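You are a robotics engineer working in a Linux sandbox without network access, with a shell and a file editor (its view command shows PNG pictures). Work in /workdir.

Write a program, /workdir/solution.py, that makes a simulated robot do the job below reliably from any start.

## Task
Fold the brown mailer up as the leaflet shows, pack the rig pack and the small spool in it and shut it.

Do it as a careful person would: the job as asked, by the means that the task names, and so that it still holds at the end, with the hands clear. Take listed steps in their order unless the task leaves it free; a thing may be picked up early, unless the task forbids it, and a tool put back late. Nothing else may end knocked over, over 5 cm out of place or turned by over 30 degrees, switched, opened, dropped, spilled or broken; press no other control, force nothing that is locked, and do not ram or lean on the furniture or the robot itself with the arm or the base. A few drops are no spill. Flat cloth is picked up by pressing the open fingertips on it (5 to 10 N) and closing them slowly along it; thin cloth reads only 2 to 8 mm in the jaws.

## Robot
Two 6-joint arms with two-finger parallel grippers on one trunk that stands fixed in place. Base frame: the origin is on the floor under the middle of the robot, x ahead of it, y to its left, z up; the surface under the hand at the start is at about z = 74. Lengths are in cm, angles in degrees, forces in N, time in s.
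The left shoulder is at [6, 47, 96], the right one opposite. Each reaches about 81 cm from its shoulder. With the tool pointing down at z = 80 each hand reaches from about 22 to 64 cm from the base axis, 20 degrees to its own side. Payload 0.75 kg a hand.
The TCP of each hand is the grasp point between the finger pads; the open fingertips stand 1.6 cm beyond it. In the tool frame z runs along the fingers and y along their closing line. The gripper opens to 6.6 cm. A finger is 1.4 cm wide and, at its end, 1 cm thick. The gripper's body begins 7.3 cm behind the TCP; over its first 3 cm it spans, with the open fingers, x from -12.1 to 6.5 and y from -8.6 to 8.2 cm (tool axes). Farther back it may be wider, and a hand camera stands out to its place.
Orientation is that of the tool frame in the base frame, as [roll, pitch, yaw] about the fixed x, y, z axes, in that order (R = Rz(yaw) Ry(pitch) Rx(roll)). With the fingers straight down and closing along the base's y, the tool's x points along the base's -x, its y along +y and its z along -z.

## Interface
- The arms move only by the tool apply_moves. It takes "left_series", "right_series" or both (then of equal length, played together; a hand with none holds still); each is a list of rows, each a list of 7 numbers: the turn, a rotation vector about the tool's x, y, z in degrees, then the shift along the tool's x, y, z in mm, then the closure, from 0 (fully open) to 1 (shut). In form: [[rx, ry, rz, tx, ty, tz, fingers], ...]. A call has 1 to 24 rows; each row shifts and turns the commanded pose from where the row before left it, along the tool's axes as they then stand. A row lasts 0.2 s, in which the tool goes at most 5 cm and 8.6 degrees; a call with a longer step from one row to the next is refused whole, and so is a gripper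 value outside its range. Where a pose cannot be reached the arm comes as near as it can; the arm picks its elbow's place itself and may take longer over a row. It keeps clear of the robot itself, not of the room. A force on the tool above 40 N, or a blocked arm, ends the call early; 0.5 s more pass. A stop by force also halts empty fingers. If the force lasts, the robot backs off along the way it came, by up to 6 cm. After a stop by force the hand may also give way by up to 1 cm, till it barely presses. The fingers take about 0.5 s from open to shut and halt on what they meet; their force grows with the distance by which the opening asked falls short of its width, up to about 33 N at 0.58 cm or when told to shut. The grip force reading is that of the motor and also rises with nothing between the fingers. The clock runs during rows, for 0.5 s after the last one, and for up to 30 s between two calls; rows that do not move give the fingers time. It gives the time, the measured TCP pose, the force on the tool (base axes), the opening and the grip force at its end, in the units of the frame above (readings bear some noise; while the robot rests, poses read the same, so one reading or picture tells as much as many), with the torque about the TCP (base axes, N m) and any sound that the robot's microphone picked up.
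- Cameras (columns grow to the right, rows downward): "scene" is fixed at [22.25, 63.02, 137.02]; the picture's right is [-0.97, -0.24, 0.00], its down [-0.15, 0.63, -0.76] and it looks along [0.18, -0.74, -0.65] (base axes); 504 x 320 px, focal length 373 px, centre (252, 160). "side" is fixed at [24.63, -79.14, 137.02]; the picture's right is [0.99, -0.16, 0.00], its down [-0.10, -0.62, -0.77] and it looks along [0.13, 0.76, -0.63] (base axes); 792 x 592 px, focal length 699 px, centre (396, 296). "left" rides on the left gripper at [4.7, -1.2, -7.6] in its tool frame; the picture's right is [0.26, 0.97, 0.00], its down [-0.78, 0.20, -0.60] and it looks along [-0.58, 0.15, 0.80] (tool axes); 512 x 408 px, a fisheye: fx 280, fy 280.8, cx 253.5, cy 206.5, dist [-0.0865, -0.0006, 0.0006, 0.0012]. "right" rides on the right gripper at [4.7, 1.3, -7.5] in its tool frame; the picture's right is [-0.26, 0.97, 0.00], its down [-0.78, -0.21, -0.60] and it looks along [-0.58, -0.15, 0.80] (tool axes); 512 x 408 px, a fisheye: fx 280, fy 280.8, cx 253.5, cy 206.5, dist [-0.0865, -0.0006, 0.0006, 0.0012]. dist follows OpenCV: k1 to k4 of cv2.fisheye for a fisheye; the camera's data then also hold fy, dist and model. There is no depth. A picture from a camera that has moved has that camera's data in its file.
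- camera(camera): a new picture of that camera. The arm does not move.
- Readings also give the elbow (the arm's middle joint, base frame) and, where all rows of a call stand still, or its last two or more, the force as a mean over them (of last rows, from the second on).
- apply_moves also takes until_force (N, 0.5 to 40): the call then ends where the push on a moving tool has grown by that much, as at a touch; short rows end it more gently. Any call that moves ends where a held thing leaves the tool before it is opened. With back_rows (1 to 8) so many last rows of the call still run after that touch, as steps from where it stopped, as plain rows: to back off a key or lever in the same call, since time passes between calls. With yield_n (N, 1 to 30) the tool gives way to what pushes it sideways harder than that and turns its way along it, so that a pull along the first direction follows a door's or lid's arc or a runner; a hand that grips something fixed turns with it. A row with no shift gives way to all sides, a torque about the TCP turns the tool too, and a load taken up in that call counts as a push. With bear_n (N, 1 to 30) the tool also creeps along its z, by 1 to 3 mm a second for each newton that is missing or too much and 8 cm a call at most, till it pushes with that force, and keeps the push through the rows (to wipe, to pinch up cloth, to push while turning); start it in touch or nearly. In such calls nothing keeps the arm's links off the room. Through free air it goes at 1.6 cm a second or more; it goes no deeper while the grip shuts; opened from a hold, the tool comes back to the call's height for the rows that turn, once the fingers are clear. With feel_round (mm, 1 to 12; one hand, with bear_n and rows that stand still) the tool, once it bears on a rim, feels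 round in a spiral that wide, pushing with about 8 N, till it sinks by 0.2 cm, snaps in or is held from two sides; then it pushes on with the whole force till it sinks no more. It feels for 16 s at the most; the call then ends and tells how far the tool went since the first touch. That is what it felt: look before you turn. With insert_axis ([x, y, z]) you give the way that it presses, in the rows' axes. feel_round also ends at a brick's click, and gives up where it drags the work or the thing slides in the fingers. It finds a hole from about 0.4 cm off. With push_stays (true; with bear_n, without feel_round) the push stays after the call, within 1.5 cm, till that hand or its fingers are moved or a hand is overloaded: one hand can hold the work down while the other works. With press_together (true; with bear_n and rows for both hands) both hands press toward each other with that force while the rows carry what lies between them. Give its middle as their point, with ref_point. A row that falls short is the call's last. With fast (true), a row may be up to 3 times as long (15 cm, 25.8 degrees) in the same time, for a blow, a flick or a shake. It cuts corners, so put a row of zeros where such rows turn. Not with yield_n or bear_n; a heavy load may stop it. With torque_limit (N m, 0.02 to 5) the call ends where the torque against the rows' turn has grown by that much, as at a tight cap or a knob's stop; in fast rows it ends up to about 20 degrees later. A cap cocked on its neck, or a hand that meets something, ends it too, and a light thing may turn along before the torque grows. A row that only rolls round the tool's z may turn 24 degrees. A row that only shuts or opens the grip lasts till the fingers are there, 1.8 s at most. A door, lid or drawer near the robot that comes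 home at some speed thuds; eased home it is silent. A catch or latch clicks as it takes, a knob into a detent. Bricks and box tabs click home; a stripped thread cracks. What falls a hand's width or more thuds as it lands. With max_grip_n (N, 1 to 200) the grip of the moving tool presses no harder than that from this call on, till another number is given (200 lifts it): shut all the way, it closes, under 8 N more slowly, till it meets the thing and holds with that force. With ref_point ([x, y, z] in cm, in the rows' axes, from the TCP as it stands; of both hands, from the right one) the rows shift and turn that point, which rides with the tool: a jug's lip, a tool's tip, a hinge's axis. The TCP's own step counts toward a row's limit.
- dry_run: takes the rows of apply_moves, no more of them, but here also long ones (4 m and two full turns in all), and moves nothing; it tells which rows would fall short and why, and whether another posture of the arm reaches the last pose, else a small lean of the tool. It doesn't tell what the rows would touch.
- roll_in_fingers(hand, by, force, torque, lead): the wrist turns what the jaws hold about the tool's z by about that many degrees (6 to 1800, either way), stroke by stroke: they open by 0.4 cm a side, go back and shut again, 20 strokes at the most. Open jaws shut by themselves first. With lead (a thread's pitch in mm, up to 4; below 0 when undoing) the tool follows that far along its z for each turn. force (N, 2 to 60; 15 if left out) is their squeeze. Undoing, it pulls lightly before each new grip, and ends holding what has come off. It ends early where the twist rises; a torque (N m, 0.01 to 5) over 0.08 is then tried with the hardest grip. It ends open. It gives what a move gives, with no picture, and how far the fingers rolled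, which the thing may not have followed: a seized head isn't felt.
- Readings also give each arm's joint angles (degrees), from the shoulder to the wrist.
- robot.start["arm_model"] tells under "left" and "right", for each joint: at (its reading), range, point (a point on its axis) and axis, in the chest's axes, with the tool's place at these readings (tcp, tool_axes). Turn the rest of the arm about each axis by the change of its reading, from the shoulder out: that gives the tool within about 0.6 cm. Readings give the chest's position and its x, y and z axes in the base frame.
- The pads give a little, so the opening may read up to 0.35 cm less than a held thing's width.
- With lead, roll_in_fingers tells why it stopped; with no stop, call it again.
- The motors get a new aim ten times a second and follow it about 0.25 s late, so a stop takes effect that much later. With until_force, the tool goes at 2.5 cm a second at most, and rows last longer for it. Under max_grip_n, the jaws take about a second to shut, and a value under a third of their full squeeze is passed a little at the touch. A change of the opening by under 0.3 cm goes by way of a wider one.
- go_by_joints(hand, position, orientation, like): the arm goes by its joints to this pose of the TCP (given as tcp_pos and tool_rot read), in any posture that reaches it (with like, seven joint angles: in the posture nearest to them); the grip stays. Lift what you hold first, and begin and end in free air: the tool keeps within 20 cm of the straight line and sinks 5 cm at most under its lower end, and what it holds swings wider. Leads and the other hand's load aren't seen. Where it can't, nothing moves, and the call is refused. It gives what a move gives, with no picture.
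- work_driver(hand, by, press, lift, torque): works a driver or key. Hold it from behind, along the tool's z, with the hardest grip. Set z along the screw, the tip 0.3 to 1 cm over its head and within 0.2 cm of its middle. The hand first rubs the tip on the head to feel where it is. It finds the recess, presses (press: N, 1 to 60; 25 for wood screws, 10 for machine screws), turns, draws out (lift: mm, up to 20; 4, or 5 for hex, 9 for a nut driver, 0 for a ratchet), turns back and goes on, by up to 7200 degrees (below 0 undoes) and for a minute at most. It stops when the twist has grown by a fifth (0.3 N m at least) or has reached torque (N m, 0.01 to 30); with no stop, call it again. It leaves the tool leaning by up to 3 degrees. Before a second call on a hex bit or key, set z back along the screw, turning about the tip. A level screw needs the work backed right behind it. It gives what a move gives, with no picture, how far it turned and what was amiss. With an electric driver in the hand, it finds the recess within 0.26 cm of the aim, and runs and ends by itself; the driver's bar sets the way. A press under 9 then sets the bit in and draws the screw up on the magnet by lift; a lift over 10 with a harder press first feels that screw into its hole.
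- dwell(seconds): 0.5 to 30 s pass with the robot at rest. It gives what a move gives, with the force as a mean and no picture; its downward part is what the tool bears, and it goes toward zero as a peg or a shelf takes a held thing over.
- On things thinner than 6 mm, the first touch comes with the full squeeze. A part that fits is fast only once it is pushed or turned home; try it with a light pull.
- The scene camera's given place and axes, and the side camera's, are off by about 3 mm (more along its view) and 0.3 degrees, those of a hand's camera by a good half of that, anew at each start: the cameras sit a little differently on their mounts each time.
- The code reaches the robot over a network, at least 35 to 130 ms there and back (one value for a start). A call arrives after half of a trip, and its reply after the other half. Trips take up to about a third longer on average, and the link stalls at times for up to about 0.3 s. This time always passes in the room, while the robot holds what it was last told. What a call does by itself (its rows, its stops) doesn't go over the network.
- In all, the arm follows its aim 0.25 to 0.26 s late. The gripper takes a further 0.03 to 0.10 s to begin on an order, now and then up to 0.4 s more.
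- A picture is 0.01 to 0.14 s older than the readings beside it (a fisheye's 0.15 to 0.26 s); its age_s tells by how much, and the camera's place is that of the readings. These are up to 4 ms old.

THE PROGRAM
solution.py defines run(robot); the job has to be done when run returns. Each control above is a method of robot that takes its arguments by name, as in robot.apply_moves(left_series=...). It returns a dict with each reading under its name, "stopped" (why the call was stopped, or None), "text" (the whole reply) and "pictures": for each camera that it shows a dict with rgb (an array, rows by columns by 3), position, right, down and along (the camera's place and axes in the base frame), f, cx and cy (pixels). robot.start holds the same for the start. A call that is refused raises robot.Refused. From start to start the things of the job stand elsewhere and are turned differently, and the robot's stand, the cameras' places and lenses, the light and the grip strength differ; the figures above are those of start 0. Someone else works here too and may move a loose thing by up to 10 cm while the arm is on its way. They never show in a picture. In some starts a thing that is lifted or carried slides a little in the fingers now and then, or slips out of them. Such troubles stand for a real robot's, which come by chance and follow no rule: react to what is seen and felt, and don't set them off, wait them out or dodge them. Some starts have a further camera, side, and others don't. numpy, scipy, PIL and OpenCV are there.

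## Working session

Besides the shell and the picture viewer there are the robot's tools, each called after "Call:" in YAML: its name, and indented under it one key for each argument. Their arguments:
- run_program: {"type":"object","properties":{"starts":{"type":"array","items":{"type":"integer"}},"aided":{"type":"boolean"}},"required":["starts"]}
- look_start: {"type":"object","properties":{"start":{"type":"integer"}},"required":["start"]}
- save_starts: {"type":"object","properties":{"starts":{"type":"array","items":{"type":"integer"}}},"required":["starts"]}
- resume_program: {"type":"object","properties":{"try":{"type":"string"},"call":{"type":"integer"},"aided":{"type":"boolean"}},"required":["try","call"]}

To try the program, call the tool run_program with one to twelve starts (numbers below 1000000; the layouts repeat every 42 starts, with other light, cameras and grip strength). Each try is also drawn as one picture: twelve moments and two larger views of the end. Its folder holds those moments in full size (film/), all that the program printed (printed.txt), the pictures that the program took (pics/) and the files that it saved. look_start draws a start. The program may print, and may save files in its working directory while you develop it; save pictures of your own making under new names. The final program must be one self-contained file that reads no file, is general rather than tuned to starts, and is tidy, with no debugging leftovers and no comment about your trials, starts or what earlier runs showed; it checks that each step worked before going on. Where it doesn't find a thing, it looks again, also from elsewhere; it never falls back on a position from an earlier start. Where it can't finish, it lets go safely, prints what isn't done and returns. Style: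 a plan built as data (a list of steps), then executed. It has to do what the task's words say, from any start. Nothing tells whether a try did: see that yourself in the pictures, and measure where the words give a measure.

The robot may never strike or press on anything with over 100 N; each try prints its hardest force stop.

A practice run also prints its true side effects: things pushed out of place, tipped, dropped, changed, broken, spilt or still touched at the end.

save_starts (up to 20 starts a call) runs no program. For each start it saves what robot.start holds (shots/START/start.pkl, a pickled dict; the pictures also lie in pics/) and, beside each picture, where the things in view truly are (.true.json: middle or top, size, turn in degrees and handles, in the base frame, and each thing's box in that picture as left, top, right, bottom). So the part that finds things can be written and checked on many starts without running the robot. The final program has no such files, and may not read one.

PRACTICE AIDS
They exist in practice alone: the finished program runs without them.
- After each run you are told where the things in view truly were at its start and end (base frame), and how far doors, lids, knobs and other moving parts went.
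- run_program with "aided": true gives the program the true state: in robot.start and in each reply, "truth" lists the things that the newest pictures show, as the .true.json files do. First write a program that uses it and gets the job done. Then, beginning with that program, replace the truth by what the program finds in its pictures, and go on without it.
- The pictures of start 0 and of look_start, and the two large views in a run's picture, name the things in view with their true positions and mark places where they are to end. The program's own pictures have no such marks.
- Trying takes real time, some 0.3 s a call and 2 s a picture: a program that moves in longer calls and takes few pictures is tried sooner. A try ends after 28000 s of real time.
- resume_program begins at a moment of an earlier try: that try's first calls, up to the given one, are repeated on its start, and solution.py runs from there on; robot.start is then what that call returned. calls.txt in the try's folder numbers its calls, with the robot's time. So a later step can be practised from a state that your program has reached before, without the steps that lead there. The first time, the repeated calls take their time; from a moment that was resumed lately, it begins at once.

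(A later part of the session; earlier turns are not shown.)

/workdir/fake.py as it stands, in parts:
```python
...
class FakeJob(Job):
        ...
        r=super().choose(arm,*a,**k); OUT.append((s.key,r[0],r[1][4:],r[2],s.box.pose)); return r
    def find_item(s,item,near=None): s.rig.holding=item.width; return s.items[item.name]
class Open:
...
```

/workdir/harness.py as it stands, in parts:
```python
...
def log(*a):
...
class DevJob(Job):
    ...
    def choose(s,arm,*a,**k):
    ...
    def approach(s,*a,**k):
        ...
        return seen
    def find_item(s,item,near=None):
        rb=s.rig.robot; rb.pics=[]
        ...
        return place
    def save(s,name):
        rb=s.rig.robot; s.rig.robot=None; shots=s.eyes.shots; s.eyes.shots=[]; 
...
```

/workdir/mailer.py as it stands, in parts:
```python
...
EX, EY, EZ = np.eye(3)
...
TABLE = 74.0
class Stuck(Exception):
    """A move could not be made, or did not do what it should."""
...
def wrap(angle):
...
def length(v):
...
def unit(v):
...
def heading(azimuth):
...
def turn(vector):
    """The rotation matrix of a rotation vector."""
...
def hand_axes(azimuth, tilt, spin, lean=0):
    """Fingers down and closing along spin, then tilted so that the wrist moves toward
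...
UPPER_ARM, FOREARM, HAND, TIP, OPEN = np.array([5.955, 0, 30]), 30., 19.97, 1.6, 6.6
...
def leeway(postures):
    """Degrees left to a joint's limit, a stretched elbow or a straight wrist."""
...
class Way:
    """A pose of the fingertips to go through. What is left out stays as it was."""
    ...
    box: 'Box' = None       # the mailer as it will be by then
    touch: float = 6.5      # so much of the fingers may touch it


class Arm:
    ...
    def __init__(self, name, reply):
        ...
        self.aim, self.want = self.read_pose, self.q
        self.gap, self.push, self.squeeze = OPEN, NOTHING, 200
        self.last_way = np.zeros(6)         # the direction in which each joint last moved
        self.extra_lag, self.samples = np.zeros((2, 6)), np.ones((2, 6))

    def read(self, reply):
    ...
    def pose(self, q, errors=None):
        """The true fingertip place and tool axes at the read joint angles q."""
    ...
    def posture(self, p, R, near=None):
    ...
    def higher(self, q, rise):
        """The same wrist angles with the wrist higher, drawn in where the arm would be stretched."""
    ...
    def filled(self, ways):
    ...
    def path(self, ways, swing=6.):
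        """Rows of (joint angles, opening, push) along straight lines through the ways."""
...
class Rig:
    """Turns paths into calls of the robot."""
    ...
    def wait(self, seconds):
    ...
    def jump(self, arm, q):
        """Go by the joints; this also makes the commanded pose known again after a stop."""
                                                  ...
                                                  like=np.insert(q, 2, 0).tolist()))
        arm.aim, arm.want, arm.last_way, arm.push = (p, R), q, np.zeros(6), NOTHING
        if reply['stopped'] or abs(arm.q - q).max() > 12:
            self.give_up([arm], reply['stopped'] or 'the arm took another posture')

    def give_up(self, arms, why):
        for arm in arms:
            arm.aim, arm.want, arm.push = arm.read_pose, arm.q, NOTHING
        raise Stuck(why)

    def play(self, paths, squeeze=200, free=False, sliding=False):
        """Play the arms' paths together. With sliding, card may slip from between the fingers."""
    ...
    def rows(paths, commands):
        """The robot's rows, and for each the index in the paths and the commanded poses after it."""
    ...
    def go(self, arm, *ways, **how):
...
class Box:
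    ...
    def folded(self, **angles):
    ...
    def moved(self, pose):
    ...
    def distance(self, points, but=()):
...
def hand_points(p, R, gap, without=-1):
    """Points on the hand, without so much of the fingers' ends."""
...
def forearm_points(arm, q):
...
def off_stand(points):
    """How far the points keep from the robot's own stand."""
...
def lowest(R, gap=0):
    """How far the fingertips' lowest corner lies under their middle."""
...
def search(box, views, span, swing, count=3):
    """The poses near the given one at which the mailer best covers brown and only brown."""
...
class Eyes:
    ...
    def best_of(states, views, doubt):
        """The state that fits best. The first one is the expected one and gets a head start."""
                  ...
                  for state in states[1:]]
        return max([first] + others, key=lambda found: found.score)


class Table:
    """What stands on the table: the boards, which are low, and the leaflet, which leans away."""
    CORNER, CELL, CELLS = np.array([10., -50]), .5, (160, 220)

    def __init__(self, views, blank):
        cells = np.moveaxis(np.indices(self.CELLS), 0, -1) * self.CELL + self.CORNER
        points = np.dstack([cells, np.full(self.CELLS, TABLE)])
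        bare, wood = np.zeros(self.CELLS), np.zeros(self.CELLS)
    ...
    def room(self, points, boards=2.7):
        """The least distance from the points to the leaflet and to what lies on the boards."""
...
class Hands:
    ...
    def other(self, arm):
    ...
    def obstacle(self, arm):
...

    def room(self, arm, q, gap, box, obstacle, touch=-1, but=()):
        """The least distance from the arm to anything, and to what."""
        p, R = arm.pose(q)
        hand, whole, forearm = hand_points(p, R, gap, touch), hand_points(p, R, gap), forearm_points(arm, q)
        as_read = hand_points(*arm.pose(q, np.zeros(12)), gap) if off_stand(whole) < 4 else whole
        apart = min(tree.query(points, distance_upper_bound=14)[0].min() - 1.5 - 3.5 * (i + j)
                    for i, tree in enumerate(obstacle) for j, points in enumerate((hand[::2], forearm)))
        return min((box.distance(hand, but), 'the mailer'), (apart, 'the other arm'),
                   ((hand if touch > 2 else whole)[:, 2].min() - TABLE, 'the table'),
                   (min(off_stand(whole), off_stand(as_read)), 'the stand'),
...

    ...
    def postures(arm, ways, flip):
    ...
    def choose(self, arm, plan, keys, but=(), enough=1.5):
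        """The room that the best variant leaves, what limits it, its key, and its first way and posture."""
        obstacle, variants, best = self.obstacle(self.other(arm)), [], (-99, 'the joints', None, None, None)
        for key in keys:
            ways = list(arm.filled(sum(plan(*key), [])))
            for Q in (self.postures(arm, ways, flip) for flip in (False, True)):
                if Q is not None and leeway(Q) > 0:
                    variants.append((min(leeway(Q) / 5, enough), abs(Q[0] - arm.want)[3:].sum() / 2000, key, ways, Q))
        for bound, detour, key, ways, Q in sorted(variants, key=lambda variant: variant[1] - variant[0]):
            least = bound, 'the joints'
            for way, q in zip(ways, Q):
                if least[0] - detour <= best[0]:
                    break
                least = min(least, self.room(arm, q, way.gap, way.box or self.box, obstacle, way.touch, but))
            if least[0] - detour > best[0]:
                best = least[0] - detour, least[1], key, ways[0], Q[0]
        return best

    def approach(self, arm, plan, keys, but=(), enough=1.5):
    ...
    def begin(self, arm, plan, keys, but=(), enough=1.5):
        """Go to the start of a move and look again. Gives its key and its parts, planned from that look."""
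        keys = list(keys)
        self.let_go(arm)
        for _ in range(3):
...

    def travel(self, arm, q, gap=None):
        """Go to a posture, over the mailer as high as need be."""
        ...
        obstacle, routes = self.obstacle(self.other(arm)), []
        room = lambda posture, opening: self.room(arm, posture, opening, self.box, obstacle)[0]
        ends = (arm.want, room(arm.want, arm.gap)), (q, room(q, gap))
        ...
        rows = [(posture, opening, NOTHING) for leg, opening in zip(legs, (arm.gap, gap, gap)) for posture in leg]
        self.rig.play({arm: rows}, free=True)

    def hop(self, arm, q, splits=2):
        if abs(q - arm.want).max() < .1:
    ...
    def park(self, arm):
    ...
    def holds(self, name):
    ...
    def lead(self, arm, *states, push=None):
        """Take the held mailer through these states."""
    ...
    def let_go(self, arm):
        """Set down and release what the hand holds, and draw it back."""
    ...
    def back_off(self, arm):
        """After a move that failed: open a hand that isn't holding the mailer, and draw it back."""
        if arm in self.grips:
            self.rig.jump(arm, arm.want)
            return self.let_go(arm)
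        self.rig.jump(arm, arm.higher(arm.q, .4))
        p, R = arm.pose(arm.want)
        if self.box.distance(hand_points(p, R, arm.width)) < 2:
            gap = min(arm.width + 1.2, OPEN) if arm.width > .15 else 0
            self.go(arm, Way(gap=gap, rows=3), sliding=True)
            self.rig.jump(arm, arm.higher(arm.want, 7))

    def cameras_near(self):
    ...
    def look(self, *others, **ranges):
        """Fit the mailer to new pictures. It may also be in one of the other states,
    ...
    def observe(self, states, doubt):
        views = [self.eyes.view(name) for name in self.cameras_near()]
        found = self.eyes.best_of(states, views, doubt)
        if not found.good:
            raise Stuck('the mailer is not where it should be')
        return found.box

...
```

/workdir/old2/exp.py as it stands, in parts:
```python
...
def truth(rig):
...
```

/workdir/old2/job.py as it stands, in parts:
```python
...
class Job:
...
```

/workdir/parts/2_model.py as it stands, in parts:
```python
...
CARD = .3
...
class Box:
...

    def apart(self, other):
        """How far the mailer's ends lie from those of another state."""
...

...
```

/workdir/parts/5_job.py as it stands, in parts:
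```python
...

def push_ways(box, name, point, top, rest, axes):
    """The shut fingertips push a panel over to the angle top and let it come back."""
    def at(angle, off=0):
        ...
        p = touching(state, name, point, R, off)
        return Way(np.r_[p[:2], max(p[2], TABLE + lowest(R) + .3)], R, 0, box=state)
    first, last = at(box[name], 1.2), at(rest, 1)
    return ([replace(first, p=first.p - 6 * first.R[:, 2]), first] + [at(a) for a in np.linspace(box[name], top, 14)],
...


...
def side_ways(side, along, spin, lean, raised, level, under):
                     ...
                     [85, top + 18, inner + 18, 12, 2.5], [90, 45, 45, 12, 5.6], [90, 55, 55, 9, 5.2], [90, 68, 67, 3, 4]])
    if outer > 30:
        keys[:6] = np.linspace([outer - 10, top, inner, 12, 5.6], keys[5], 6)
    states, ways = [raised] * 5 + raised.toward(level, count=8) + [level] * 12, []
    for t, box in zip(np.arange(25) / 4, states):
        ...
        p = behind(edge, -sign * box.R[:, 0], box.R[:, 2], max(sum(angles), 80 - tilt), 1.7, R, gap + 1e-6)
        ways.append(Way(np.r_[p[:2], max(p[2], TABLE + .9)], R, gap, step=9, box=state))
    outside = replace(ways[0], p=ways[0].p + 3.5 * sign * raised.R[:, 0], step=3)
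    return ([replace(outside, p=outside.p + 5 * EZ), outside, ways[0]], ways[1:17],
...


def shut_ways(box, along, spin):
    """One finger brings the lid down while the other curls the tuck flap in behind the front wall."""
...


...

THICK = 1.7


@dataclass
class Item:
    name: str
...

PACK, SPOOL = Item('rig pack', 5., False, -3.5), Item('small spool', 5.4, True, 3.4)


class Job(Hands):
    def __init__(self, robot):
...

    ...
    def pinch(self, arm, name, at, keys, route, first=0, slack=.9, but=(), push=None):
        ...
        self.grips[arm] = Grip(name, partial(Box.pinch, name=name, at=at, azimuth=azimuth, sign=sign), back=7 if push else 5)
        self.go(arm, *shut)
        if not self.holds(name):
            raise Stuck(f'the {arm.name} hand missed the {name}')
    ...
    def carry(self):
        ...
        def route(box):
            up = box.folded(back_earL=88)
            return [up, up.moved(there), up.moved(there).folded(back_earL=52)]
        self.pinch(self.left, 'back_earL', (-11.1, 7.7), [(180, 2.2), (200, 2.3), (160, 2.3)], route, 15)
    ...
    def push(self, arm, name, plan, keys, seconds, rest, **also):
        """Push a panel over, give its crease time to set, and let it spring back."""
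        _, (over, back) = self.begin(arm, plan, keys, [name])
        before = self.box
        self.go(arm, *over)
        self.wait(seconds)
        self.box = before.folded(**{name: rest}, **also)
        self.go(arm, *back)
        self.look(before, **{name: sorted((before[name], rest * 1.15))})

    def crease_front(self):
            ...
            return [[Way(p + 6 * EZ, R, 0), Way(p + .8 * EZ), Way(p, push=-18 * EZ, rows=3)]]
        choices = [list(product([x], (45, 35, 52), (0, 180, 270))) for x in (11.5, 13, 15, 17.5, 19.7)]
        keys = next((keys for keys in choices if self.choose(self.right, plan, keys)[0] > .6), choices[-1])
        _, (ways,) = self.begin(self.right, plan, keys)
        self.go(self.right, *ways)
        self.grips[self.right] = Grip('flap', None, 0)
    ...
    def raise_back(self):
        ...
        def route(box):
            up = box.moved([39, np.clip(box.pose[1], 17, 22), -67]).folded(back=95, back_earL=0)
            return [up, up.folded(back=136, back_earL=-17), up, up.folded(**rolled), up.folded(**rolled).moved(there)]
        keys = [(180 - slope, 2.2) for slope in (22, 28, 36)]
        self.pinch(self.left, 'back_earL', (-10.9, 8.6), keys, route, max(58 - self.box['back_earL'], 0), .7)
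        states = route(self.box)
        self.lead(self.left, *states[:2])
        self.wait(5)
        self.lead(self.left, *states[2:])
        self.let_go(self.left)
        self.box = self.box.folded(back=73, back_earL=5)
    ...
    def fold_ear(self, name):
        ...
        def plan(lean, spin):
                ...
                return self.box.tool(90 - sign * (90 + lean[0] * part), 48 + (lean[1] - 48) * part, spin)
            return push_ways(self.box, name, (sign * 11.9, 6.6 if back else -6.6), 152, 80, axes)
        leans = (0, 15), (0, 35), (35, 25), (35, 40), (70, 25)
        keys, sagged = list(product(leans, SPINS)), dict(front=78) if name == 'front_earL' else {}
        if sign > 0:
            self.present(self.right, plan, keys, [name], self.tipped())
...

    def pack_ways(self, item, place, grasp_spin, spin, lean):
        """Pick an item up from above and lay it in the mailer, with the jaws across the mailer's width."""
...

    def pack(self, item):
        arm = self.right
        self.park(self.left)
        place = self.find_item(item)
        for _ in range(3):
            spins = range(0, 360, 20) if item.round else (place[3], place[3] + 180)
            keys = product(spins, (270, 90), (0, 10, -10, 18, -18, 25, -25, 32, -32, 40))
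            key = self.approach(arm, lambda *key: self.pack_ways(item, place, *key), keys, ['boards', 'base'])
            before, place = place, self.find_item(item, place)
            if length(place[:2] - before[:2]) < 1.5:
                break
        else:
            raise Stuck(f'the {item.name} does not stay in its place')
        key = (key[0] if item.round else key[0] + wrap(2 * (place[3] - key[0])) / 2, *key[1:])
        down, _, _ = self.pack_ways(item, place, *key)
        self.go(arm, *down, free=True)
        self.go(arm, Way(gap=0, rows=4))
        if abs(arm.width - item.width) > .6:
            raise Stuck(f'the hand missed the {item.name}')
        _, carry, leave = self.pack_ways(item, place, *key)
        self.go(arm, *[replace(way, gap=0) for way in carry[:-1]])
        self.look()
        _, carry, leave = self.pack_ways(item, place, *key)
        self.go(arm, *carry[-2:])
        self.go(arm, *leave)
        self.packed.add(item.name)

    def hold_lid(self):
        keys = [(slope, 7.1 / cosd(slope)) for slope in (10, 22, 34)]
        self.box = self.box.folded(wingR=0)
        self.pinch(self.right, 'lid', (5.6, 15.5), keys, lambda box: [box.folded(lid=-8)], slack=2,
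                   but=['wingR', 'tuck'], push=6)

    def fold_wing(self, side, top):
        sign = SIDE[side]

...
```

```bash
cd /workdir && cp -r parts old2/parts_079 && python - <<'EOF'
import re
def sub(path, old, new, count=1):
    s=open(path).read(); assert s.count(old)>=1, (path, old[:60]); assert count!=1 or s.count(old)==1, ('many',old[:60]); open(path,'w').write(s.replace(old,new))
B,M,E,V,J,P=('parts/%s.py'%n for n in ('1_base','2_model','3_eyes','4_moves','5_job','7_plan'))
sub(B,"""    touch: float = 6.5      # so much of the fingers may touch it
""","""    touch: float = 6.5      # so much of the fingers may touch it
    shun: tuple = ()        # but not these panels
""")
sub(B,"""        self.gap, self.push, self.squeeze = OPEN, NOTHING, 200
""","""        self.gap, self.push, self.squeeze = OPEN, NOTHING, 200
        self.adrift = False                 # after a stop the commanded pose is only roughly known
""")
sub(B,"""        arm.aim, arm.want, arm.last_way, arm.push = (p, R), q, np.zeros(6), NOTHING
""","""        arm.aim, arm.want, arm.last_way, arm.push, arm.adrift = (p, R), q, np.zeros(6), NOTHING, False
""")
sub(B,"""            arm.aim, arm.want, arm.push = arm.read_pose, arm.q, NOTHING
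""","""            arm.aim, arm.want, arm.push, arm.adrift = arm.read_pose, arm.q, NOTHING, True
""")
sub(V,'''@dataclass
class Grip:''','''def ranked(first, *others):
    """Keys, each with the room that it must gain to be taken: the later in the first list, the more."""
    return {(choice, *rest): .2 * rank for rank, choice in enumerate(first) for rest in product(*others)}


@dataclass
class Grip:''')
sub(V,'''    def room(self, arm, q, gap, box, obstacle, touch=-1, but=()):
        """The least distance from the arm to anything, and to what."""
        p, R = arm.pose(q)
        hand, whole, forearm = hand_points(p, R, gap, touch), hand_points(p, R, gap), forearm_points(arm, q)
        as_read = hand_points(*arm.pose(q, np.zeros(12)), gap) if off_stand(whole) < 4 else whole
''','''    def room(self, arm, q, way, obstacle, but=()):
        """The least distance from the arm to anything, and to what. Card that cuts the hand counts as less than none."""
        (p, R), box, gap = arm.pose(q), way.box or self.box, way.gap
        hand, whole, forearm = hand_points(p, R, gap, way.touch), hand_points(p, R, gap), forearm_points(arm, q)
        as_read = hand_points(*arm.pose(q, np.zeros(12)), gap) if off_stand(whole) < 4 else whole
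        card = min(box.distance(hand, but), box.distance(whole, set(PANELS) - set(way.shun)) if way.shun else 9)
''')
sub(V,"""        return min((box.distance(hand, but), 'the mailer'), (apart, 'the other arm'),
                   ((hand if touch > 2 else whole)""","""        return min((min(card, 3 * card - .8), 'the mailer'), (apart, 'the other arm'),
                   ((hand if way.touch > 2 else whole)""")
sub(V,'''        obstacle, variants, best = self.obstacle(self.other(arm)), [], (-99, 'the joints', None, None, None)
        for key in keys:
            ways = list(arm.filled(sum(plan(*key), [])))
            for Q in (self.postures(arm, ways, flip) for flip in (False, True)):
                if Q is not None and leeway(Q) > 0:
                    variants.append((min(leeway(Q) / 5, enough), abs(Q[0] - arm.want)[3:].sum() / 2000, key, ways, Q))
        for bound, detour, key, ways, Q in sorted(variants, key=lambda variant: variant[1] - variant[0]):
            least = bound, 'the joints'
            for way, q in zip(ways, Q):
                if least[0] - detour <= best[0]:
                    break
                least = min(least, self.room(arm, q, way.gap, way.box or self.box, obstacle, way.touch, but))
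            if least[0] - detour > best[0]:
                best = least[0] - detour, least[1], key, ways[0], Q[0]
        return best
''','''        obstacle, variants = self.obstacle(self.other(arm)), []
        for key, cost in keys.items() if isinstance(keys, dict) else product(keys, [0]):
            ways = list(arm.filled(sum(plan(*key), [])))
            for Q in (self.postures(arm, ways, flip) for flip in (False, True)):
                if Q is not None and leeway(Q) > 0:
                    variants.append((min(leeway(Q) / 5, enough), cost + abs(Q[0] - arm.want)[3:].sum() / 2000, key, ways, Q))
        score, best = -99, (-99, 'the joints', None, None, None)
        for bound, cost, key, ways, Q in sorted(variants, key=lambda variant: variant[1] - variant[0]):
            least = bound, 'the joints'
            for way, q in zip(ways, Q):
                if least[0] - cost <= score:
                    break
                least = min(least, self.room(arm, q, way, obstacle, but))
            if least[0] - cost > score:
                score, best = least[0] - cost, (*least, key, ways[0], Q[0])
        return best
''')
sub(V,"        keys = list(keys)\n","        keys = keys if isinstance(keys, dict) else list(keys)\n")
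sub(V,"self.room(arm, posture, opening, self.box, obstacle)[0]","self.room(arm, posture, Way(gap=opening, touch=-1), obstacle)[0]")
sub(V,'''        self.rig.play({arm: rows}, free=True)

    def hop''','''        self.rig.play({arm: rows}, free=not arm.adrift)
        if arm.adrift:
            self.hop(arm, arm.higher(q, 1))
            self.rig.play({arm: rows[-1:] * 2})

    def hop''')
sub(V,'''        """After a move that failed: open a hand that isn't holding the mailer, and draw it back."""
        if arm in self.grips:
            self.rig.jump(arm, arm.want)
            return self.let_go(arm)
        self.rig.jump(arm, arm.higher(arm.q, .4))
        p, R = arm.pose(arm.want)
        if self.box.distance(hand_points(p, R, arm.width)) < 2:
            gap = min(arm.width + 1.2, OPEN) if arm.width > .15 else 0
            self.go(arm, Way(gap=gap, rows=3), sliding=True)
            self.rig.jump(arm, arm.higher(arm.want, 7))
''','''        """After a move that failed: ease the hand off, open it a little and draw it back."""
        if arm in self.grips:
            return self.let_go(arm)
        p, R = arm.pose(arm.want)
        if self.box.distance(hand_points(p, R, arm.width)) < 2 or p[2] < TABLE + 4:
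            gap = min(arm.width + 1.2, OPEN) if arm.width > .15 else 0
            self.go(arm, Way(p + .6 * EZ, push=NOTHING, rows=2), Way(gap=gap, rows=3), sliding=True)
            self.go(arm, Way(p + 7 * unit(EZ - R[:, 2])), sliding=True)
''')
sub(V,'''        found = self.eyes.best_of(states, views, doubt)
        if not found.good:
''','''        found = self.eyes.track(states, views, doubt)
        if not found.good:
''')
sub(E,'''        return max([first] + others, key=lambda found: found.score)
''','''        return max([first] + others, key=lambda found: found.score)

    def track(self, states, views, doubt):
        """The same; if that leaves many edges unexplained, the mailer is also sought farther off."""
        fits = [self.best_of(states, views, doubt)]
        if fits[0].right < 3 * fits[0].wrong + 20:
            fits += [self.best_of([state.moved(guess.pose) for state in states], views, {**doubt, 'x': 2, 'y': 2, 'yaw': 5})
                     for guess in search(states[0], views, 13, 40)]
        return max(fits, key=lambda found: found.score)
''')
# job
sub(J,'''def push_ways(box, name, point, top, rest, axes):''','''def push_ways(box, name, point, top, rest, axes, shun=()):''')
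sub(J,'''        return Way(np.r_[p[:2], max(p[2], TABLE + lowest(R) + .3)], R, 0, box=state)
    first, last = at(box[name], 1.2), at(rest, 1)''','''        return Way(np.r_[p[:2], max(p[2], TABLE + lowest(R) + .3)], R, 0, box=state, shun=shun)
    first, last = at(box[name], 1.2), at(rest, 1)''')
sub(J,'''            return push_ways(self.box, name, (sign * 11.9, 6.6 if back else -6.6), 152, 80, axes)
        leans = (0, 15), (0, 35), (35, 25), (35, 40), (70, 25)
        keys, sagged = list(product(leans, SPINS)), dict(front=78) if name == 'front_earL' else {}
''','''            point = (sign * 11.8, 6.6) if back else (sign * 11.7, -6.6)
            return push_ways(self.box, name, point, 156 + 2 * self.attempt, 80, axes, [twin])
        twin = ('front_ear' if back else 'back_ear') + name[-1]
        leans = [(35, 40), (35, 25), (0, 35), (70, 35), (70, 25)] if back else [(15, 38), (30, 38), (0, 38), (35, 27), (60, 30)]
        keys, sagged = ranked(leans, SPINS), dict(front=78) if name == 'front_earL' else {}
''')
sub(J,'''        _, (over, back) = self.begin(arm, plan, keys, [name])
        before = self.box
        self.go(arm, *over)
        self.wait(seconds)
        self.box = before.folded(**{name: rest}, **also)
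        self.go(arm, *back)
        self.look(before, **{name: sorted((before[name], rest * 1.15))})
''','''        _, (over, back) = self.begin(arm, plan, keys, [name], 1.2)
        before = self.box
        self.go(arm, *over)
        self.wait(seconds)
        self.box = before.folded(**{name: rest}, **also)
        self.go(arm, *back)
        near = {other: (self.box[other] - 14, self.box[other] + 14) for other in [*also, *over[0].shun] if self.box[other]}
        self.look(before, **{name: sorted((before[name], rest * 1.15))}, **near)
''')
sub(J,'''        choices = [list(product([x], (45, 35, 52), (0, 180, 270))) for x in (11.5, 13, 15, 17.5, 19.7)]
        keys = next((keys for keys in choices if self.choose(self.right, plan, keys)[0] > .6), choices[-1])
        _, (ways,) = self.begin(self.right, plan, keys)
''','''        keys = ranked((11.5, 13, 15, 17.5, 19.7), (45, 35, 52), (0, 180, 270))
        _, (ways,) = self.begin(self.right, plan, keys, enough=.9)
''')
sub(J,'''            return [up, up.moved(there), up.moved(there).folded(back_earL=52)]''','''            return [up.folded(lift=.5), up.moved(there).folded(lift=.5), up.moved(there).folded(back_earL=52)]''')
sub(J,'''            return [up, up.folded(back=136, back_earL=-17), up, up.folded(**rolled), up.folded(**rolled).moved(there)]
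''','''            roll = [up, up.folded(back=136, back_earL=-17), up] if box['back'] < 55 else []
            light = (roll or [box])[-1].folded(**rolled, lift=.7)
            return roll + [light, light.moved(there), light.moved(there).folded(lift=0)]
''')
sub(J,'''        self.pinch(self.left, 'back_earL', (-10.9, 8.6), keys, route, max(58 - self.box['back_earL'], 0), .7)
        states = route(self.box)
        self.lead(self.left, *states[:2])
        self.wait(5)
        self.lead(self.left, *states[2:])
''','''        self.pinch(self.left, 'back_earL', (-10.9, 8.6), keys, route, max(58 - self.box['back_earL'] - self.box['back'], 0), .7)
        states = route(self.box)
        if len(states) > 3:
            self.lead(self.left, *states[:2])
            self.wait(5)
        self.lead(self.left, *states[-4:])
''')
sub(J,'''        self.go(arm, *shut)
        if not self.holds(name):''','''        self.go(arm, *shut, sliding=True)
        if not self.holds(name):''')
EOF
grep -n "def side_ways" -A22 parts/5_job.py | head -5
```

```text
88:def side_ways(side, along, spin, lean, raised, level, under):
89-    """One finger scoops the side flap up and rolls it over; the other stays outside the wall.
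90-    The mailer goes from raised to level meanwhile; the finger comes in below the angle under."""
91-    sign = SIDE[side]
92-    outer, top, inner = (raised[name] for name in side_angles(side))
```

```bash
cd /workdir && python - <<'EOF'
import sys; sys.path[:0]=['/workdir','/workdir/tools']
from common import load
import numpy as np
out=[]
for s in range(42):
    d,T=load(s)
    r=lambda n:np.hypot(T[n]['centre'][0]-6,T[n]['centre'][1]+47)
    p=T['rig pack']; az=np.degrees(np.arctan2(p['centre'][1]+47,p['centre'][0]-6))
    out.append('%d:P%.0f/%.0f S%.0f'%(s,r('rig pack'),abs((p['yaw']+90-az+90)%180-90),r('small spool')))
print('  '.join(out)); print([k for k in T if 'mailer' not in k])
EOF
```

```text
0:P38/26 S30  1:P55/51 S50  2:P52/41 S45  3:P48/73 S46  4:P46/40 S53  5:P50/62 S47  6:P41/84 S43  7:P40/52 S35  8:P45/38 S38  9:P46/59 S52  10:P43/50 S50  11:P52/34 S45  12:P54/25 S46  13:P49/47 S43  14:P46/7 S37  15:P48/83 S48  16:P67/82 S69  17:P53/19 S44  18:P54/45 S48  19:P53/81 S55  20:P46/88 S47  21:P55/10 S64  22:P48/54 S43  23:P53/24 S61  24:P51/13 S42  25:P43/37 S37  26:P45/63 S50  27:P60/81 S59  28:P36/39 S29  29:P54/53 S49  30:P44/33 S52  31:P43/30 S35  32:P49/34 S42  33:P52/52 S47  34:P54/25 S45  35:P38/29 S47  36:P54/69 S57  37:P54/22 S62  38:P45/19 S54  39:P47/57 S53  40:P47/68 S51  41:P54/89 S55
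['rig pack', 'small spool', 'rig keeper', 'blue lead weight', 'yellow lead weight', 'red lead weight', 'blue rig braid', 'rig parts board']
```

```bash
cd /workdir && python - <<'EOF'
def sub(path, old, new):
    s=open(path).read(); assert s.count(old)==1, (path, s.count(old), old[:60]); open(path,'w').write(s.replace(old,new))
J='parts/5_job.py'
sub(J,'''    if outer > 30:
        keys[:6] = np.linspace([outer - 10, top, inner, 12, 5.6], keys[5], 6)
''','''    sprung = outer > 30
    if sprung:
        keys[:5] = np.linspace([outer - 12, top, inner, 38, 6.4], [90, top, inner, 30, 6.4], 5)
''')
sub(J,'''        ways.append(Way(np.r_[p[:2], max(p[2], TABLE + .9)], R, gap, step=9, box=state))
''','''        if sprung and t <= 4:
            p = state.on('outer' + side, sign * 13.1, along, -CARD / 2) + gap / 2 * R[:, 1] * np.sign(R[2, 1])
        if not (sprung and 4 < t < 5):
            ways.append(Way(np.r_[p[:2], max(p[2], TABLE + .9)], R, gap, step=9, box=state))
''')
sub(J,'''    The mailer goes from raised to level meanwhile; the finger comes in below the angle under."""''',
'''    The mailer goes from raised to level meanwhile; the finger comes in below the angle under.
    A flap that has sprung half open is first set upright by the outer finger."""''')
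s=open(J).read()
a=s.index("    def pack_ways("); b=s.index("    def hold_lid(")
s=s[:a]+'''    def pack(self, item):
        self.park(self.left)
        place = self.find_item(item)
        if not self.box.contains(place[:3]):
            self.fetch(item, place)
            place = self.find_item(item, self.box.at(item.slot, 0, CARD + THICK / 2))
        if self.box.contains(place[:3]):
            self.packed.add(item.name)

    def fetch(self, item, place):
        """Pick an item up and lay it in the mailer."""
        arm = self.right
        plan = lambda *key: pack_ways(self.box, item, place, *key)
        for _ in range(4):
            keys = ranked((20, 28), range(0, 360, 20) if item.round else (place[3], place[3] + 180), (270, 90),
                          (0, 8, -8, 15, -15, 21, -21, 27, -27, 33, -33))
            gate, grasp, *key = self.approach(arm, plan, keys, ['boards', 'base', 'front', 'back'], 1)
            before, place = place, self.find_item(item, place[:3])
            twist = 0 if item.round else wrap(2 * (place[3] - grasp)) / 2
            if length(place[:2] - before[:2]) < 1.5 and abs(twist) < 10:
                break
        else:
            raise Stuck(f'the {item.name} does not stay in its place')
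        key = gate, grasp + twist, *key
        self.go(arm, *plan(*key)[0], free=True)
        self.go(arm, Way(gap=0, rows=4))
        if abs(arm.width - item.width) > .6:
            raise Stuck(f'the hand missed the {item.name}')
        self.go(arm, *[replace(way, gap=0) for way in plan(*key)[1]])
        self.look()
        _, _, enter, leave = plan(*key)
        self.go(arm, *[replace(way, gap=0) for way in enter])
        self.go(arm, *leave)

'''+s[b:]
a=s.index("def shut_ways(")
s=s[:a]+'''def pack_ways(box, item, place, gate, grasp, spin, lean):
    """Pick an item up from above, take it round the lid and lay it in the mailer with the jaws across its width."""
    R0 = hand_axes(0, 0, grasp, lean)
    swing = wrap(box.pose[2] + spin - grasp)
    R1 = turn(EZ * swing) @ R0
    holding = lambda middle, R: middle - (THICK / 2 - lowest(R) - .3) * R[:, 2] / R[2, 2]
    p0, p1 = holding(place[:3], R0), holding(box.at(item.slot, 0, CARD + .3 + THICK / 2), R1)
    lifted, above = p0 + 3.5 * EZ, p1 + 8 * (EZ - .5 * R1[:, 2]) / (1 - .5 * R1[2, 2])
    gate = np.r_[box.at(gate, -1, 0)[:2], above[2]]
    held = partial(Way, gap=item.width, touch=-1)
    return ([Way(p0 - 8 * R0[:, 2], R0, OPEN), Way(p0, step=1.5)],
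            [held(lifted, step=1.5)] + [held(lifted + (gate - lifted) * [part, part, min(1, 2 * part)],
                                             turn(EZ * swing * part) @ R0) for part in np.arange(1, 7) / 6],
            [held((gate + above) / 2), held(above, rows=3), held(p1, step=1.2)],
            [Way(gap=item.width + .5, rows=3), Way(above, step=2), Way(above + 5 * EZ)])


'''+s[a:]
s=s.replace("Item('rig pack', 5., False, -3.5), Item('small spool', 5.4, True, 3.4)","Item('rig pack', 5., False, -3), Item('small spool', 5.4, True, 3.5)")
open(J,'w').write(s)
sub('parts/2_model.py','''    def apart(self, other):''','''    def contains(self, point):
        return (abs((point - self.origin) @ self.R - [0, 0, 2]) < [7, 4, 2]).all()

    def apart(self, other):''')
EOF
cat tools/common.py; cat build.sh; python - <<'EOF'
import sys; sys.path[:0]=['/workdir','/workdir/tools']
from common import *
import cv2, numpy as np
rows=[];row=[]
for s in (0,3,6,9,14,16,21,27,30,33,37,41):
    d,T=load(s); c=np.array(T['rig parts board']['centre']); tiles=[]
    for cam in ('side','right'):
        p=d['pictures'][cam]; u=np.ravel(project(p,c[None]))[:2]; h=int(p['f']*13/np.linalg.norm(c-p['position']))
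        img=np.pad(p['rgb'],((400,400),(400,400),(0,0))); x,y=np.clip(u,-200,900).astype(int)+400
        tiles.append(cv2.resize(img[y-h:y+h,x-h:x+h,::-1],(220,220),interpolation=cv2.INTER_CUBIC))
    row+=tiles
    if len(row)==6: rows.append(np.hstack(row)); row=[]
cv2.imwrite('/tmp/m.png',np.vstack(rows))
EOF
```

```text
import json,glob,pickle,numpy as np,cv2
def load(s):
    d=pickle.load(open(f'/workdir/shots/{s}/start.pkl','rb'))
    T={}
    for f in glob.glob(f'/workdir/shots/{s}/pics/*.true.json'):
        for t in json.load(open(f))['things']: T[t['name']]=t
    return d,T
def project(c,P):
    R=np.array([c['right'],c['down'],c['along']]); q=(np.asarray(P)-np.array(c['position']))@R.T
    if c.get('model')=='fisheye':
        r=np.hypot(q[...,0],q[...,1])+1e-9; th=np.arctan2(r,q[...,2]); k=c['dist']; t2=th*th
        d=th*(1+t2*(k[0]+t2*(k[1]+t2*(k[2]+t2*k[3]))))/r
        return np.stack([c['cx']+c['f']*d*q[...,0],c['cy']+c['fy']*d*q[...,1]],-1)
    return np.stack([c['cx']+c['f']*q[...,0]/q[...,2],c['cy']+c['f']*q[...,1]/q[...,2]],-1)
def loadpic(path):
    c=json.load(open(path[:-4]+'.json')); c['rgb']=cv2.imread(path)[...,::-1].copy()
    for k in ('position','right','down','along'): c[k]=np.array(c[k])
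    return c
#!/bin/bash
cd /workdir; cat parts/[0-9]_*.py > mailer.pyTraceback (most recent call last):
  File "<stdin>", line 6, in <module>
KeyError: 'rig parts board'
```

View /tmp/m.png

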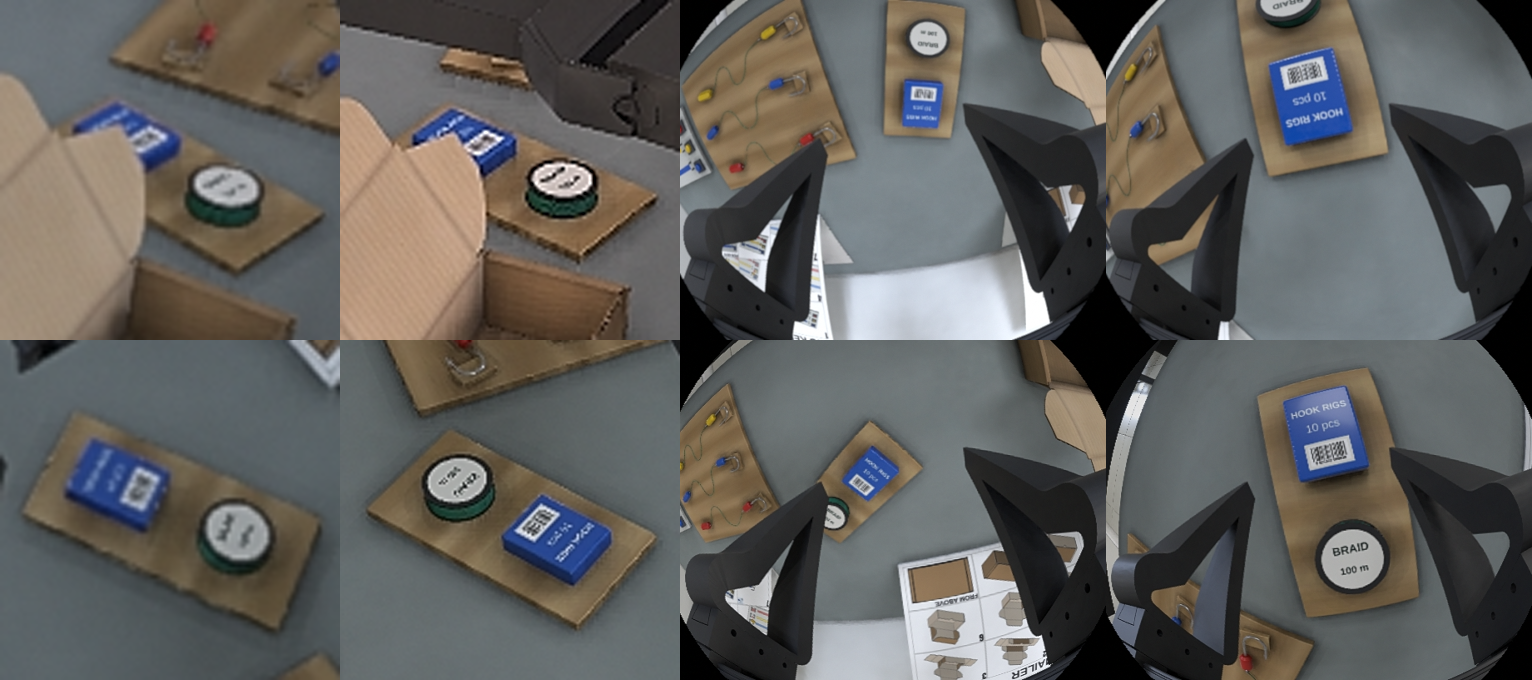

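```bash
cd /workdir && python - <<'EOF'
import sys; sys.path[:0]=['/workdir','/workdir/tools']
from common import *
import cv2, numpy as np
rows=[];row=[]
for s in (0,3,6,9,14,16,21,27,30,33,37,41):
    d,T=load(s); c=(np.array(T['rig pack']['centre'])+T['small spool']['centre'])/2; tiles=[]
    for cam in ('side','scene'):
        p=d['pictures'][cam]; u=np.ravel(project(p,c[None]))[:2]; h=int(p['f']*15/np.linalg.norm(c-p['position']))
        img=np.pad(p['rgb'],((400,400),(400,400),(0,0))); x,y=np.clip(u,-200,900).astype(int)+400
        tiles.append(cv2.resize(img[y-h:y+h,x-h:x+h,::-1],(200,200),interpolation=cv2.INTER_CUBIC))
    row+=tiles
    if len(row)==6: rows.append(np.hstack(row)); row=[]
cv2.imwrite('/tmp/m.png',np.vstack(rows))
print({k:(v.get('size'),v['centre']) for k,v in T.items() if 'mailer' not in k})
EOF
```

```text
{'rig pack': ([5.0, 6.5, 1.7], [47.4, -12.4, 75.7]), 'small spool': ([5.4, 5.4, 1.7], [41.6, -5.2, 75.7]), 'rig keeper': ([33.0, 18.0, 2.7], [41.0, -73.0, 75.3]), 'blue lead weight': ([4.5, 1.8, 1.6], [42.0, -47.2, 75.7]), 'yellow lead weight': ([4.5, 1.8, 1.6], [34.6, -44.7, 75.7]), 'red lead weight': ([4.5, 1.8, 1.6], [51.0, -45.7, 75.7]), 'blue rig braid': (None, [42.0, -37.8, 75.0]), 'rig parts board': ([32.0, 28.0, 1.5], [42.0, -37.5, 74.7])}
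```

View /tmp/m.png

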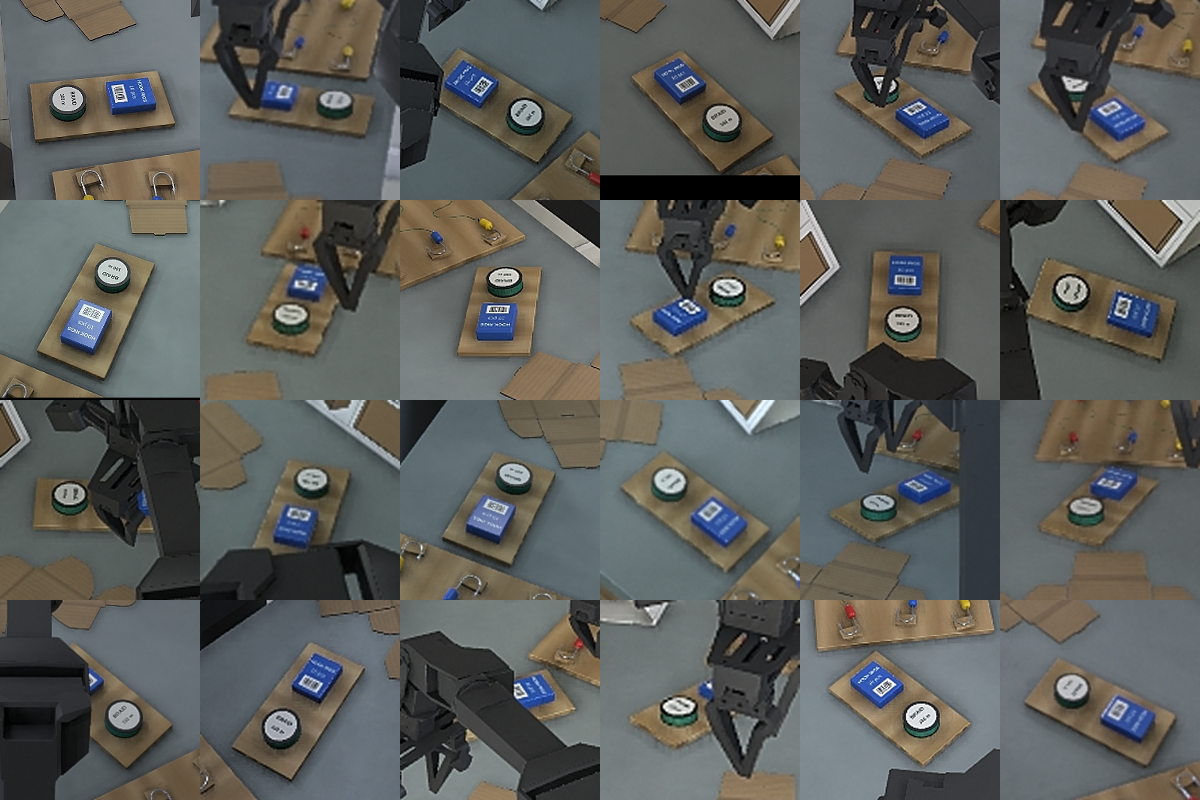

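```bash
cd /workdir && python - <<'EOF'
def sub(path, old, new):
    s=open(path).read(); assert s.count(old)==1, (path, s.count(old), old[:60]); open(path,'w').write(s.replace(old,new))
J='parts/5_job.py'; E='parts/3_eyes.py'
s=open(J).read()
a=s.index("\nTHICK = 1.7"); b=s.index("class Job(Hands)")
s=s[:a].rstrip('\n')+"\nLOOKOUTS = [(38, -18, 96), (50, -8, 96), (32, 0, 98), (34, -34, 96)]\n\n\n"+s[b:]
s=s.replace('''    def pack(self, item):
        self.park(self.left)
        place = self.find_item(item)
        if not self.box.contains(place[:3]):
            self.fetch(item, place)
            place = self.find_item(item, self.box.at(item.slot, 0, CARD + THICK / 2))
''','''    def spot(self, item):
        """Where an item lies, if a camera sees it now."""
        places = (item.spot(self.eyes.view(name)) for name in ['right'] + self.eyes.fixed)
        return next((place for place in places if place is not None), None)

    def find_item(self, item):
        for lookout in [None] + LOOKOUTS:
            if lookout:
                self.travel(self.right, self.right.posture(np.array(lookout), hand_axes(270, 15, 90)), OPEN)
            place = self.spot(item)
            if place is not None:
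                return place
        raise Stuck(f'the {item.name} is not to be seen')

    def pack(self, item):
        self.park(self.left)
        place = self.find_item(item)
        if not self.box.contains(place[:3]):
            self.fetch(item, place)
            place = self.find_item(item)
''')
s=s.replace('''            before, place = place, self.find_item(item, place[:3])
''','''            before, place = place, self.spot(item)
            if place is None:
                raise Stuck(f'the {item.name} is not where it was')
''')
open(J,'w').write(s)
open(E,'a').write('''
THICK, BOARD = 1.7, .9
AROUND = np.array([heading(azimuth) for azimuth in range(0, 360, 15)])


@dataclass
class Item:
    """A thing to pack. It is told by a patch: the pack's blue body, the spool's white label."""
    name: str
    width: float
    round: bool
    slot: float     # its place along the mailer

    def corners(self, place):
        patch = 2.25 * AROUND + THICK / 2 * EZ if self.round else list(product((-2.5, 2.5), (-3.25, 3.25), (-.85, .85)))
        return patch @ turn(EZ * place[3]).T + place[:3]

    def patches(self, view):
        masks = [(view.light > level) & (abs(view.brown) < .07) for level in (-.5, -.15, .2)] if self.round else [view.brown < -.13]
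        for mask in masks:
            for contour in cv2.findContours(mask.astype(np.uint8), cv2.RETR_LIST, cv2.CHAIN_APPROX_NONE)[0]:
                if 25 < len(contour) < 600 and cv2.contourArea(contour, True) < 0:
                    yield view.camera.rays_at(contour[:, 0].astype(float)) @ view.place.axes.T

    def match(self, view, rays, level):
        """The share of a patch's outline that the item explains if it lies on this level, and its place then."""
        flat = lambda toward: view.landing(toward, level + THICK)
        outline, place = flat(rays), lambda x: np.array([x[0], x[1], level + THICK / 2, x[2]])
        area = lambda points: cv2.contourArea(cv2.convexHull(points[:, :2].astype(np.float32)))
        shape = lambda x: flat(self.corners(place(x)) - view.place.position)
        middle, reach = outline.mean(0)[:2], (outline @ AROUND.T).max(0)
        if length(middle - [42, -8]) > 45 or not .5 < area(outline) / area(shape([*middle, 0])) < 1.3:
            return 0, None
        misses = lambda x: np.r_[(shape(x) @ AROUND.T).max(0) + x[3] - reach, 2 * x[3]]
        best = min((least_squares(misses, [*middle, yaw, 0], loss='cauchy', f_scale=.12, x_scale=[1, 1, 15, 1], ftol=1e-4)
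                    for yaw in ((0,) if self.round else (0, 45, 90, 135))), key=lambda result: result.cost)
        found, fitting = place(best.x), abs(best.fun[:-1]) < .1 + length(rays[0] - rays[1]) * 25
        if self.round:
            light = lambda radius: ndimage.map_coordinates(
                view.light, view.pixels(found[:3] + THICK / 2 * EZ + radius * AROUND).T[::-1], order=1)
            fitting &= np.median(light(1.8)) - light(2.5) > .35
        return fitting.mean() * (best.fun.min() > -.45), found

    def spot(self, view):
        """The item's middle and yaw, or None."""
        matches = [(*self.match(view, rays, TABLE + BOARD), rays) for rays in self.patches(view)]
        share, place, rays = max(matches, key=lambda match: match[0], default=(0, None, None))
        if share < .55:
            return None
        on_board = view.coarse_at(view.evidence, place[:3] - THICK / 2 * EZ + 4.3 * AROUND).sum() > 0
        return place if on_board else self.match(view, rays, TABLE)[1]


PACK, SPOOL = Item('rig pack', 5., False, -3), Item('small spool', 5.4, True, 3.5)


''')
H='harness.py'
s=open(H).read()
a=s.index("    def find_item("); b=s.index("    def save(")
s=s[:a]+'''    def spot(s,item):
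        rb=s.rig.robot; rb.pics=[]; since=rb.calls+1; seen=super().spot(item); t=rb.truth.get(item.name); fresh=t and t['call']>=since
        place=np.array([*t['centre'],t['yaw']]) if fresh else None
        if fresh and seen is not None:
            e=seen-place; e[3]=0 if item.round else wrap(2*e[3])/2
        log('    item',rb.pics[-1][1],'' if seen is None else seen,'NONE' if seen is None else '<%s>'%e if fresh else '', 'TILT%d'%t['tilt'] if fresh and t.get('tilt') else '', 'inbox '+str((place[:3]-s.box.origin)@s.box.R) if fresh and s.box.contains(place[:3]) else '')
        pickle.dump(dict(arms=copy.deepcopy(s.rig.arms),pics=rb.pics,nth=rb.nth,truth=rb.truth,box=(s.box.pose,s.box.angles),item=item.name,cameras={n:(c.errors.copy(),c.table,c.table_share) for n,c in s.eyes.cameras.items()}),open('item_%03d.pkl'%rb.calls,'wb'))
        return place if s.use_truth and fresh and seen is None else seen
'''+s[b:]
open(H,'w').write(s)
sub('fake.py',"    def find_item(s,item,near=None): s.rig.holding=item.width; return s.items[item.name]",
"""    def spot(s,item): s.rig.holding=item.width; return s.items[item.name]
    def fetch(s,item,place): super().fetch(item,place); s.rig.holding=0; s.items[item.name]=np.r_[s.box.at(item.slot,0,1.15),0]
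    def find_item(s,item): return s.items[item.name]""")
EOF
./build.sh; cat > tools/items.py <<'EOF'
import sys; sys.path[:0]=['/workdir','/workdir/tools']
from looks import *
from common import load
def err(item,p,t):
    if p is None: return 'none'
    e=p-[*t['centre'],t['yaw']]; e[3]=0 if item.round else wrap(2*e[3])/2; return e
if sys.argv[1]=='shots':
    for s in range(42):
        d,T=load(s); rb=Rb(); rb.start=d; rig=Rig(rb); eyes=Eyes(rig); out=[]; t0=time.time()
        for n,p in d['pictures'].items():
            v=eyes.view(n,p)
            for item in(PACK,SPOOL):
                e=err(item,item.spot(v),T[item.name]); big=3 if n in('left','right') else .9
                out.append('-' if isinstance(e,str) else '+' if length(e[:2])<big and abs(e[2])<.3 and abs(e[3])<3*big+3 else f'({n} {item.name} {e})')
        print(s,''.join(out),end='  ')
    print(list(d['pictures']),time.time()-t0)
else:
    for f in sorted(sum((glob.glob(f'/workdir/runs/{r}*/item_*.pkl') for r in sys.argv[1:]),[])):
        L=pickle.load(open(f,'rb')); run=os.path.dirname(f)
        print(f[14:],*[f'{v.name} {err(i,i.spot(v),L["truth"][i.name])}' for v in views(run,L) for i in(PACK,SPOOL)])
EOF
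export OMP_NUM_THREADS=1; python tools/items.py shots & python tools/items.py 079 > /tmp/o2; wait; cat /tmp/o2
```

```text
0 -+-----+  1 ---(right small spool [-2.8  1.7  0.   0. ])-(left small spool [2.  2.7 0.  0. ])-+  2 -(scene small spool [ 0.4 -0.9  0.   0. ])-+-+-+  3 -+-+---+  4 -+++(left rig pack [ 1.1 -3.6  0.   3.6])--+  5 -(scene small spool [-0.1  0.9  0.   0. ])-+-(left small spool [-0.3  4.6  0.   0. ])-+  6 ---+-+--  7 -+---+-+  8 -+-+-+-+  9 -+-+(left rig pack [ 2.5 -3.5  0.   4.1])+-+  10 -+-+-+-+  11 ---+-+-+  12 -(scene small spool [-0.   1.1  0.   0. ])-+-+-+  13 -(scene small spool [ 0.5 -1.2 -0.9  0. ])-+-+--  14 -+-+-+-+  15 -(scene small spool [ 0.9  0.4 -0.9  0. ])-+-+-+  16 -+-+---+  17 -+++----  18 ---+-+-+  19 --(right rig pack [ 2.5 -2.   0.   2.7])(right small spool [ 3.7 -2.4  0.   0. ])---+  20 -(scene small spool [1.1 0.6 0.  0. ])-+---+  21 -+-----+  22 -+-+-+-+  23 -(scene small spool [ 0.4 -1.2  0.   0. ])++-(left small spool [-4.1 -0.9  0.   0. ])-(side small spool [ 1.1 -0.3  0.   0. ])  24 -+-(right small spool [ 1.2 -3.5  0.   0. ])-+-+  25 -(scene small spool [ 1.1 -1.1  0.   0. ])-+-(left small spool [ 3.1 -3.8  0.   0. ])-+  26 -+-+-+-+  27 -(scene small spool [-1.2 -0.2  0.   0. ])---+-+  28 -+-+-(left small spool [2.  3.4 0.  0. ])-+  29 -(scene small spool [ 0.4 -1.   0.   0. ])-+---+  30 -(scene small spool [ 0.2 -1.1  0.   0. ])-+(left rig pack [-1.2 -3.8 -0.9  1.9])+-(side small spool [ 0.4 -0.9  0.   0. ])  31 ---+-+-+  32 -+-+-(left small spool [-1.5  5.5  0.   0. ])-(side small spool [0.9 0.2 0.  0. ])  33 -+-+---+  34 ---+-(left small spool [ 3.8 -3.4  0.   0. ])-+  35 -+-+-+--  36 -+-+-+--  37 -+-+----  38 ---+---+  39 ---(right small spool [-3.   0.5  0.   0. ])---+  40 -+++---(side small spool [ 0.8 -1.5  0.   0.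 ])  41 -+-----+  ['scene', 'right', 'left', 'side'] 0.4364173412322998
079_start20/item_352.pkl scene none scene [0.3 0.  0.  0. ] side none side [0.4 0.1 0.  0. ] right [ 0.7 -0.1 -0.9  0.3] right none
079_start20/item_356.pkl scene none scene none side none side [0.6 0.2 0.  0. ] right [ 0.2  0.2 -0.9  0.6] right none
079_start20/item_374.pkl scene [ 2.   4.9 -6.1  4.6] scene [0.3 0.1 0.  0. ] side [-2.4 -2.1 -6.1  0.5] side [0.4 0.1 0.  0. ] right none right none
079_start20/item_383.pkl scene [ 2.   4.9 -6.1  3.7] scene [0.3 0.1 0.  0. ] side [-2.4 -2.1 -6.1  0.4] side [0.4 0.1 0.  0. ] right none right none
079_start20/item_392.pkl scene [ 2.   4.9 -6.1  4.6] scene [0.3 0.1 0.  0. ] side [-2.4 -2.1 -6.1  1.3] side [0.4 0.1 0.  0. ] right none right none
079_start5/item_338.pkl scene none scene [ 0.3 -0.8  0.   0. ] side none side [ 0.4 -0.7  0.   0. ] right [ 0.4 -0.6 -0.9 -1.7] right none
079_start5/item_342.pkl scene none scene [ 0.3 -0.8  0.   0. ] side none side [ 0.4 -0.7  0.   0. ] right [-0.  -0.8 -0.9 -1.2] right none
079_start5/item_360.pkl scene none scene [ 0.3 -0.8  0.   0. ] side none side [ 0.4 -0.7  0.   0. ] right none right none
079_start5/item_370.pkl scene none scene [ 0.3 -0.8  0.   0. ] side none side [ 0.4 -0.7  0.   0. ] right none right none
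079_start5/item_379.pkl scene none scene [ 0.3 -0.8  0.   0. ] side none side [ 0.4 -0.7  0.   0. ] right none right none
```

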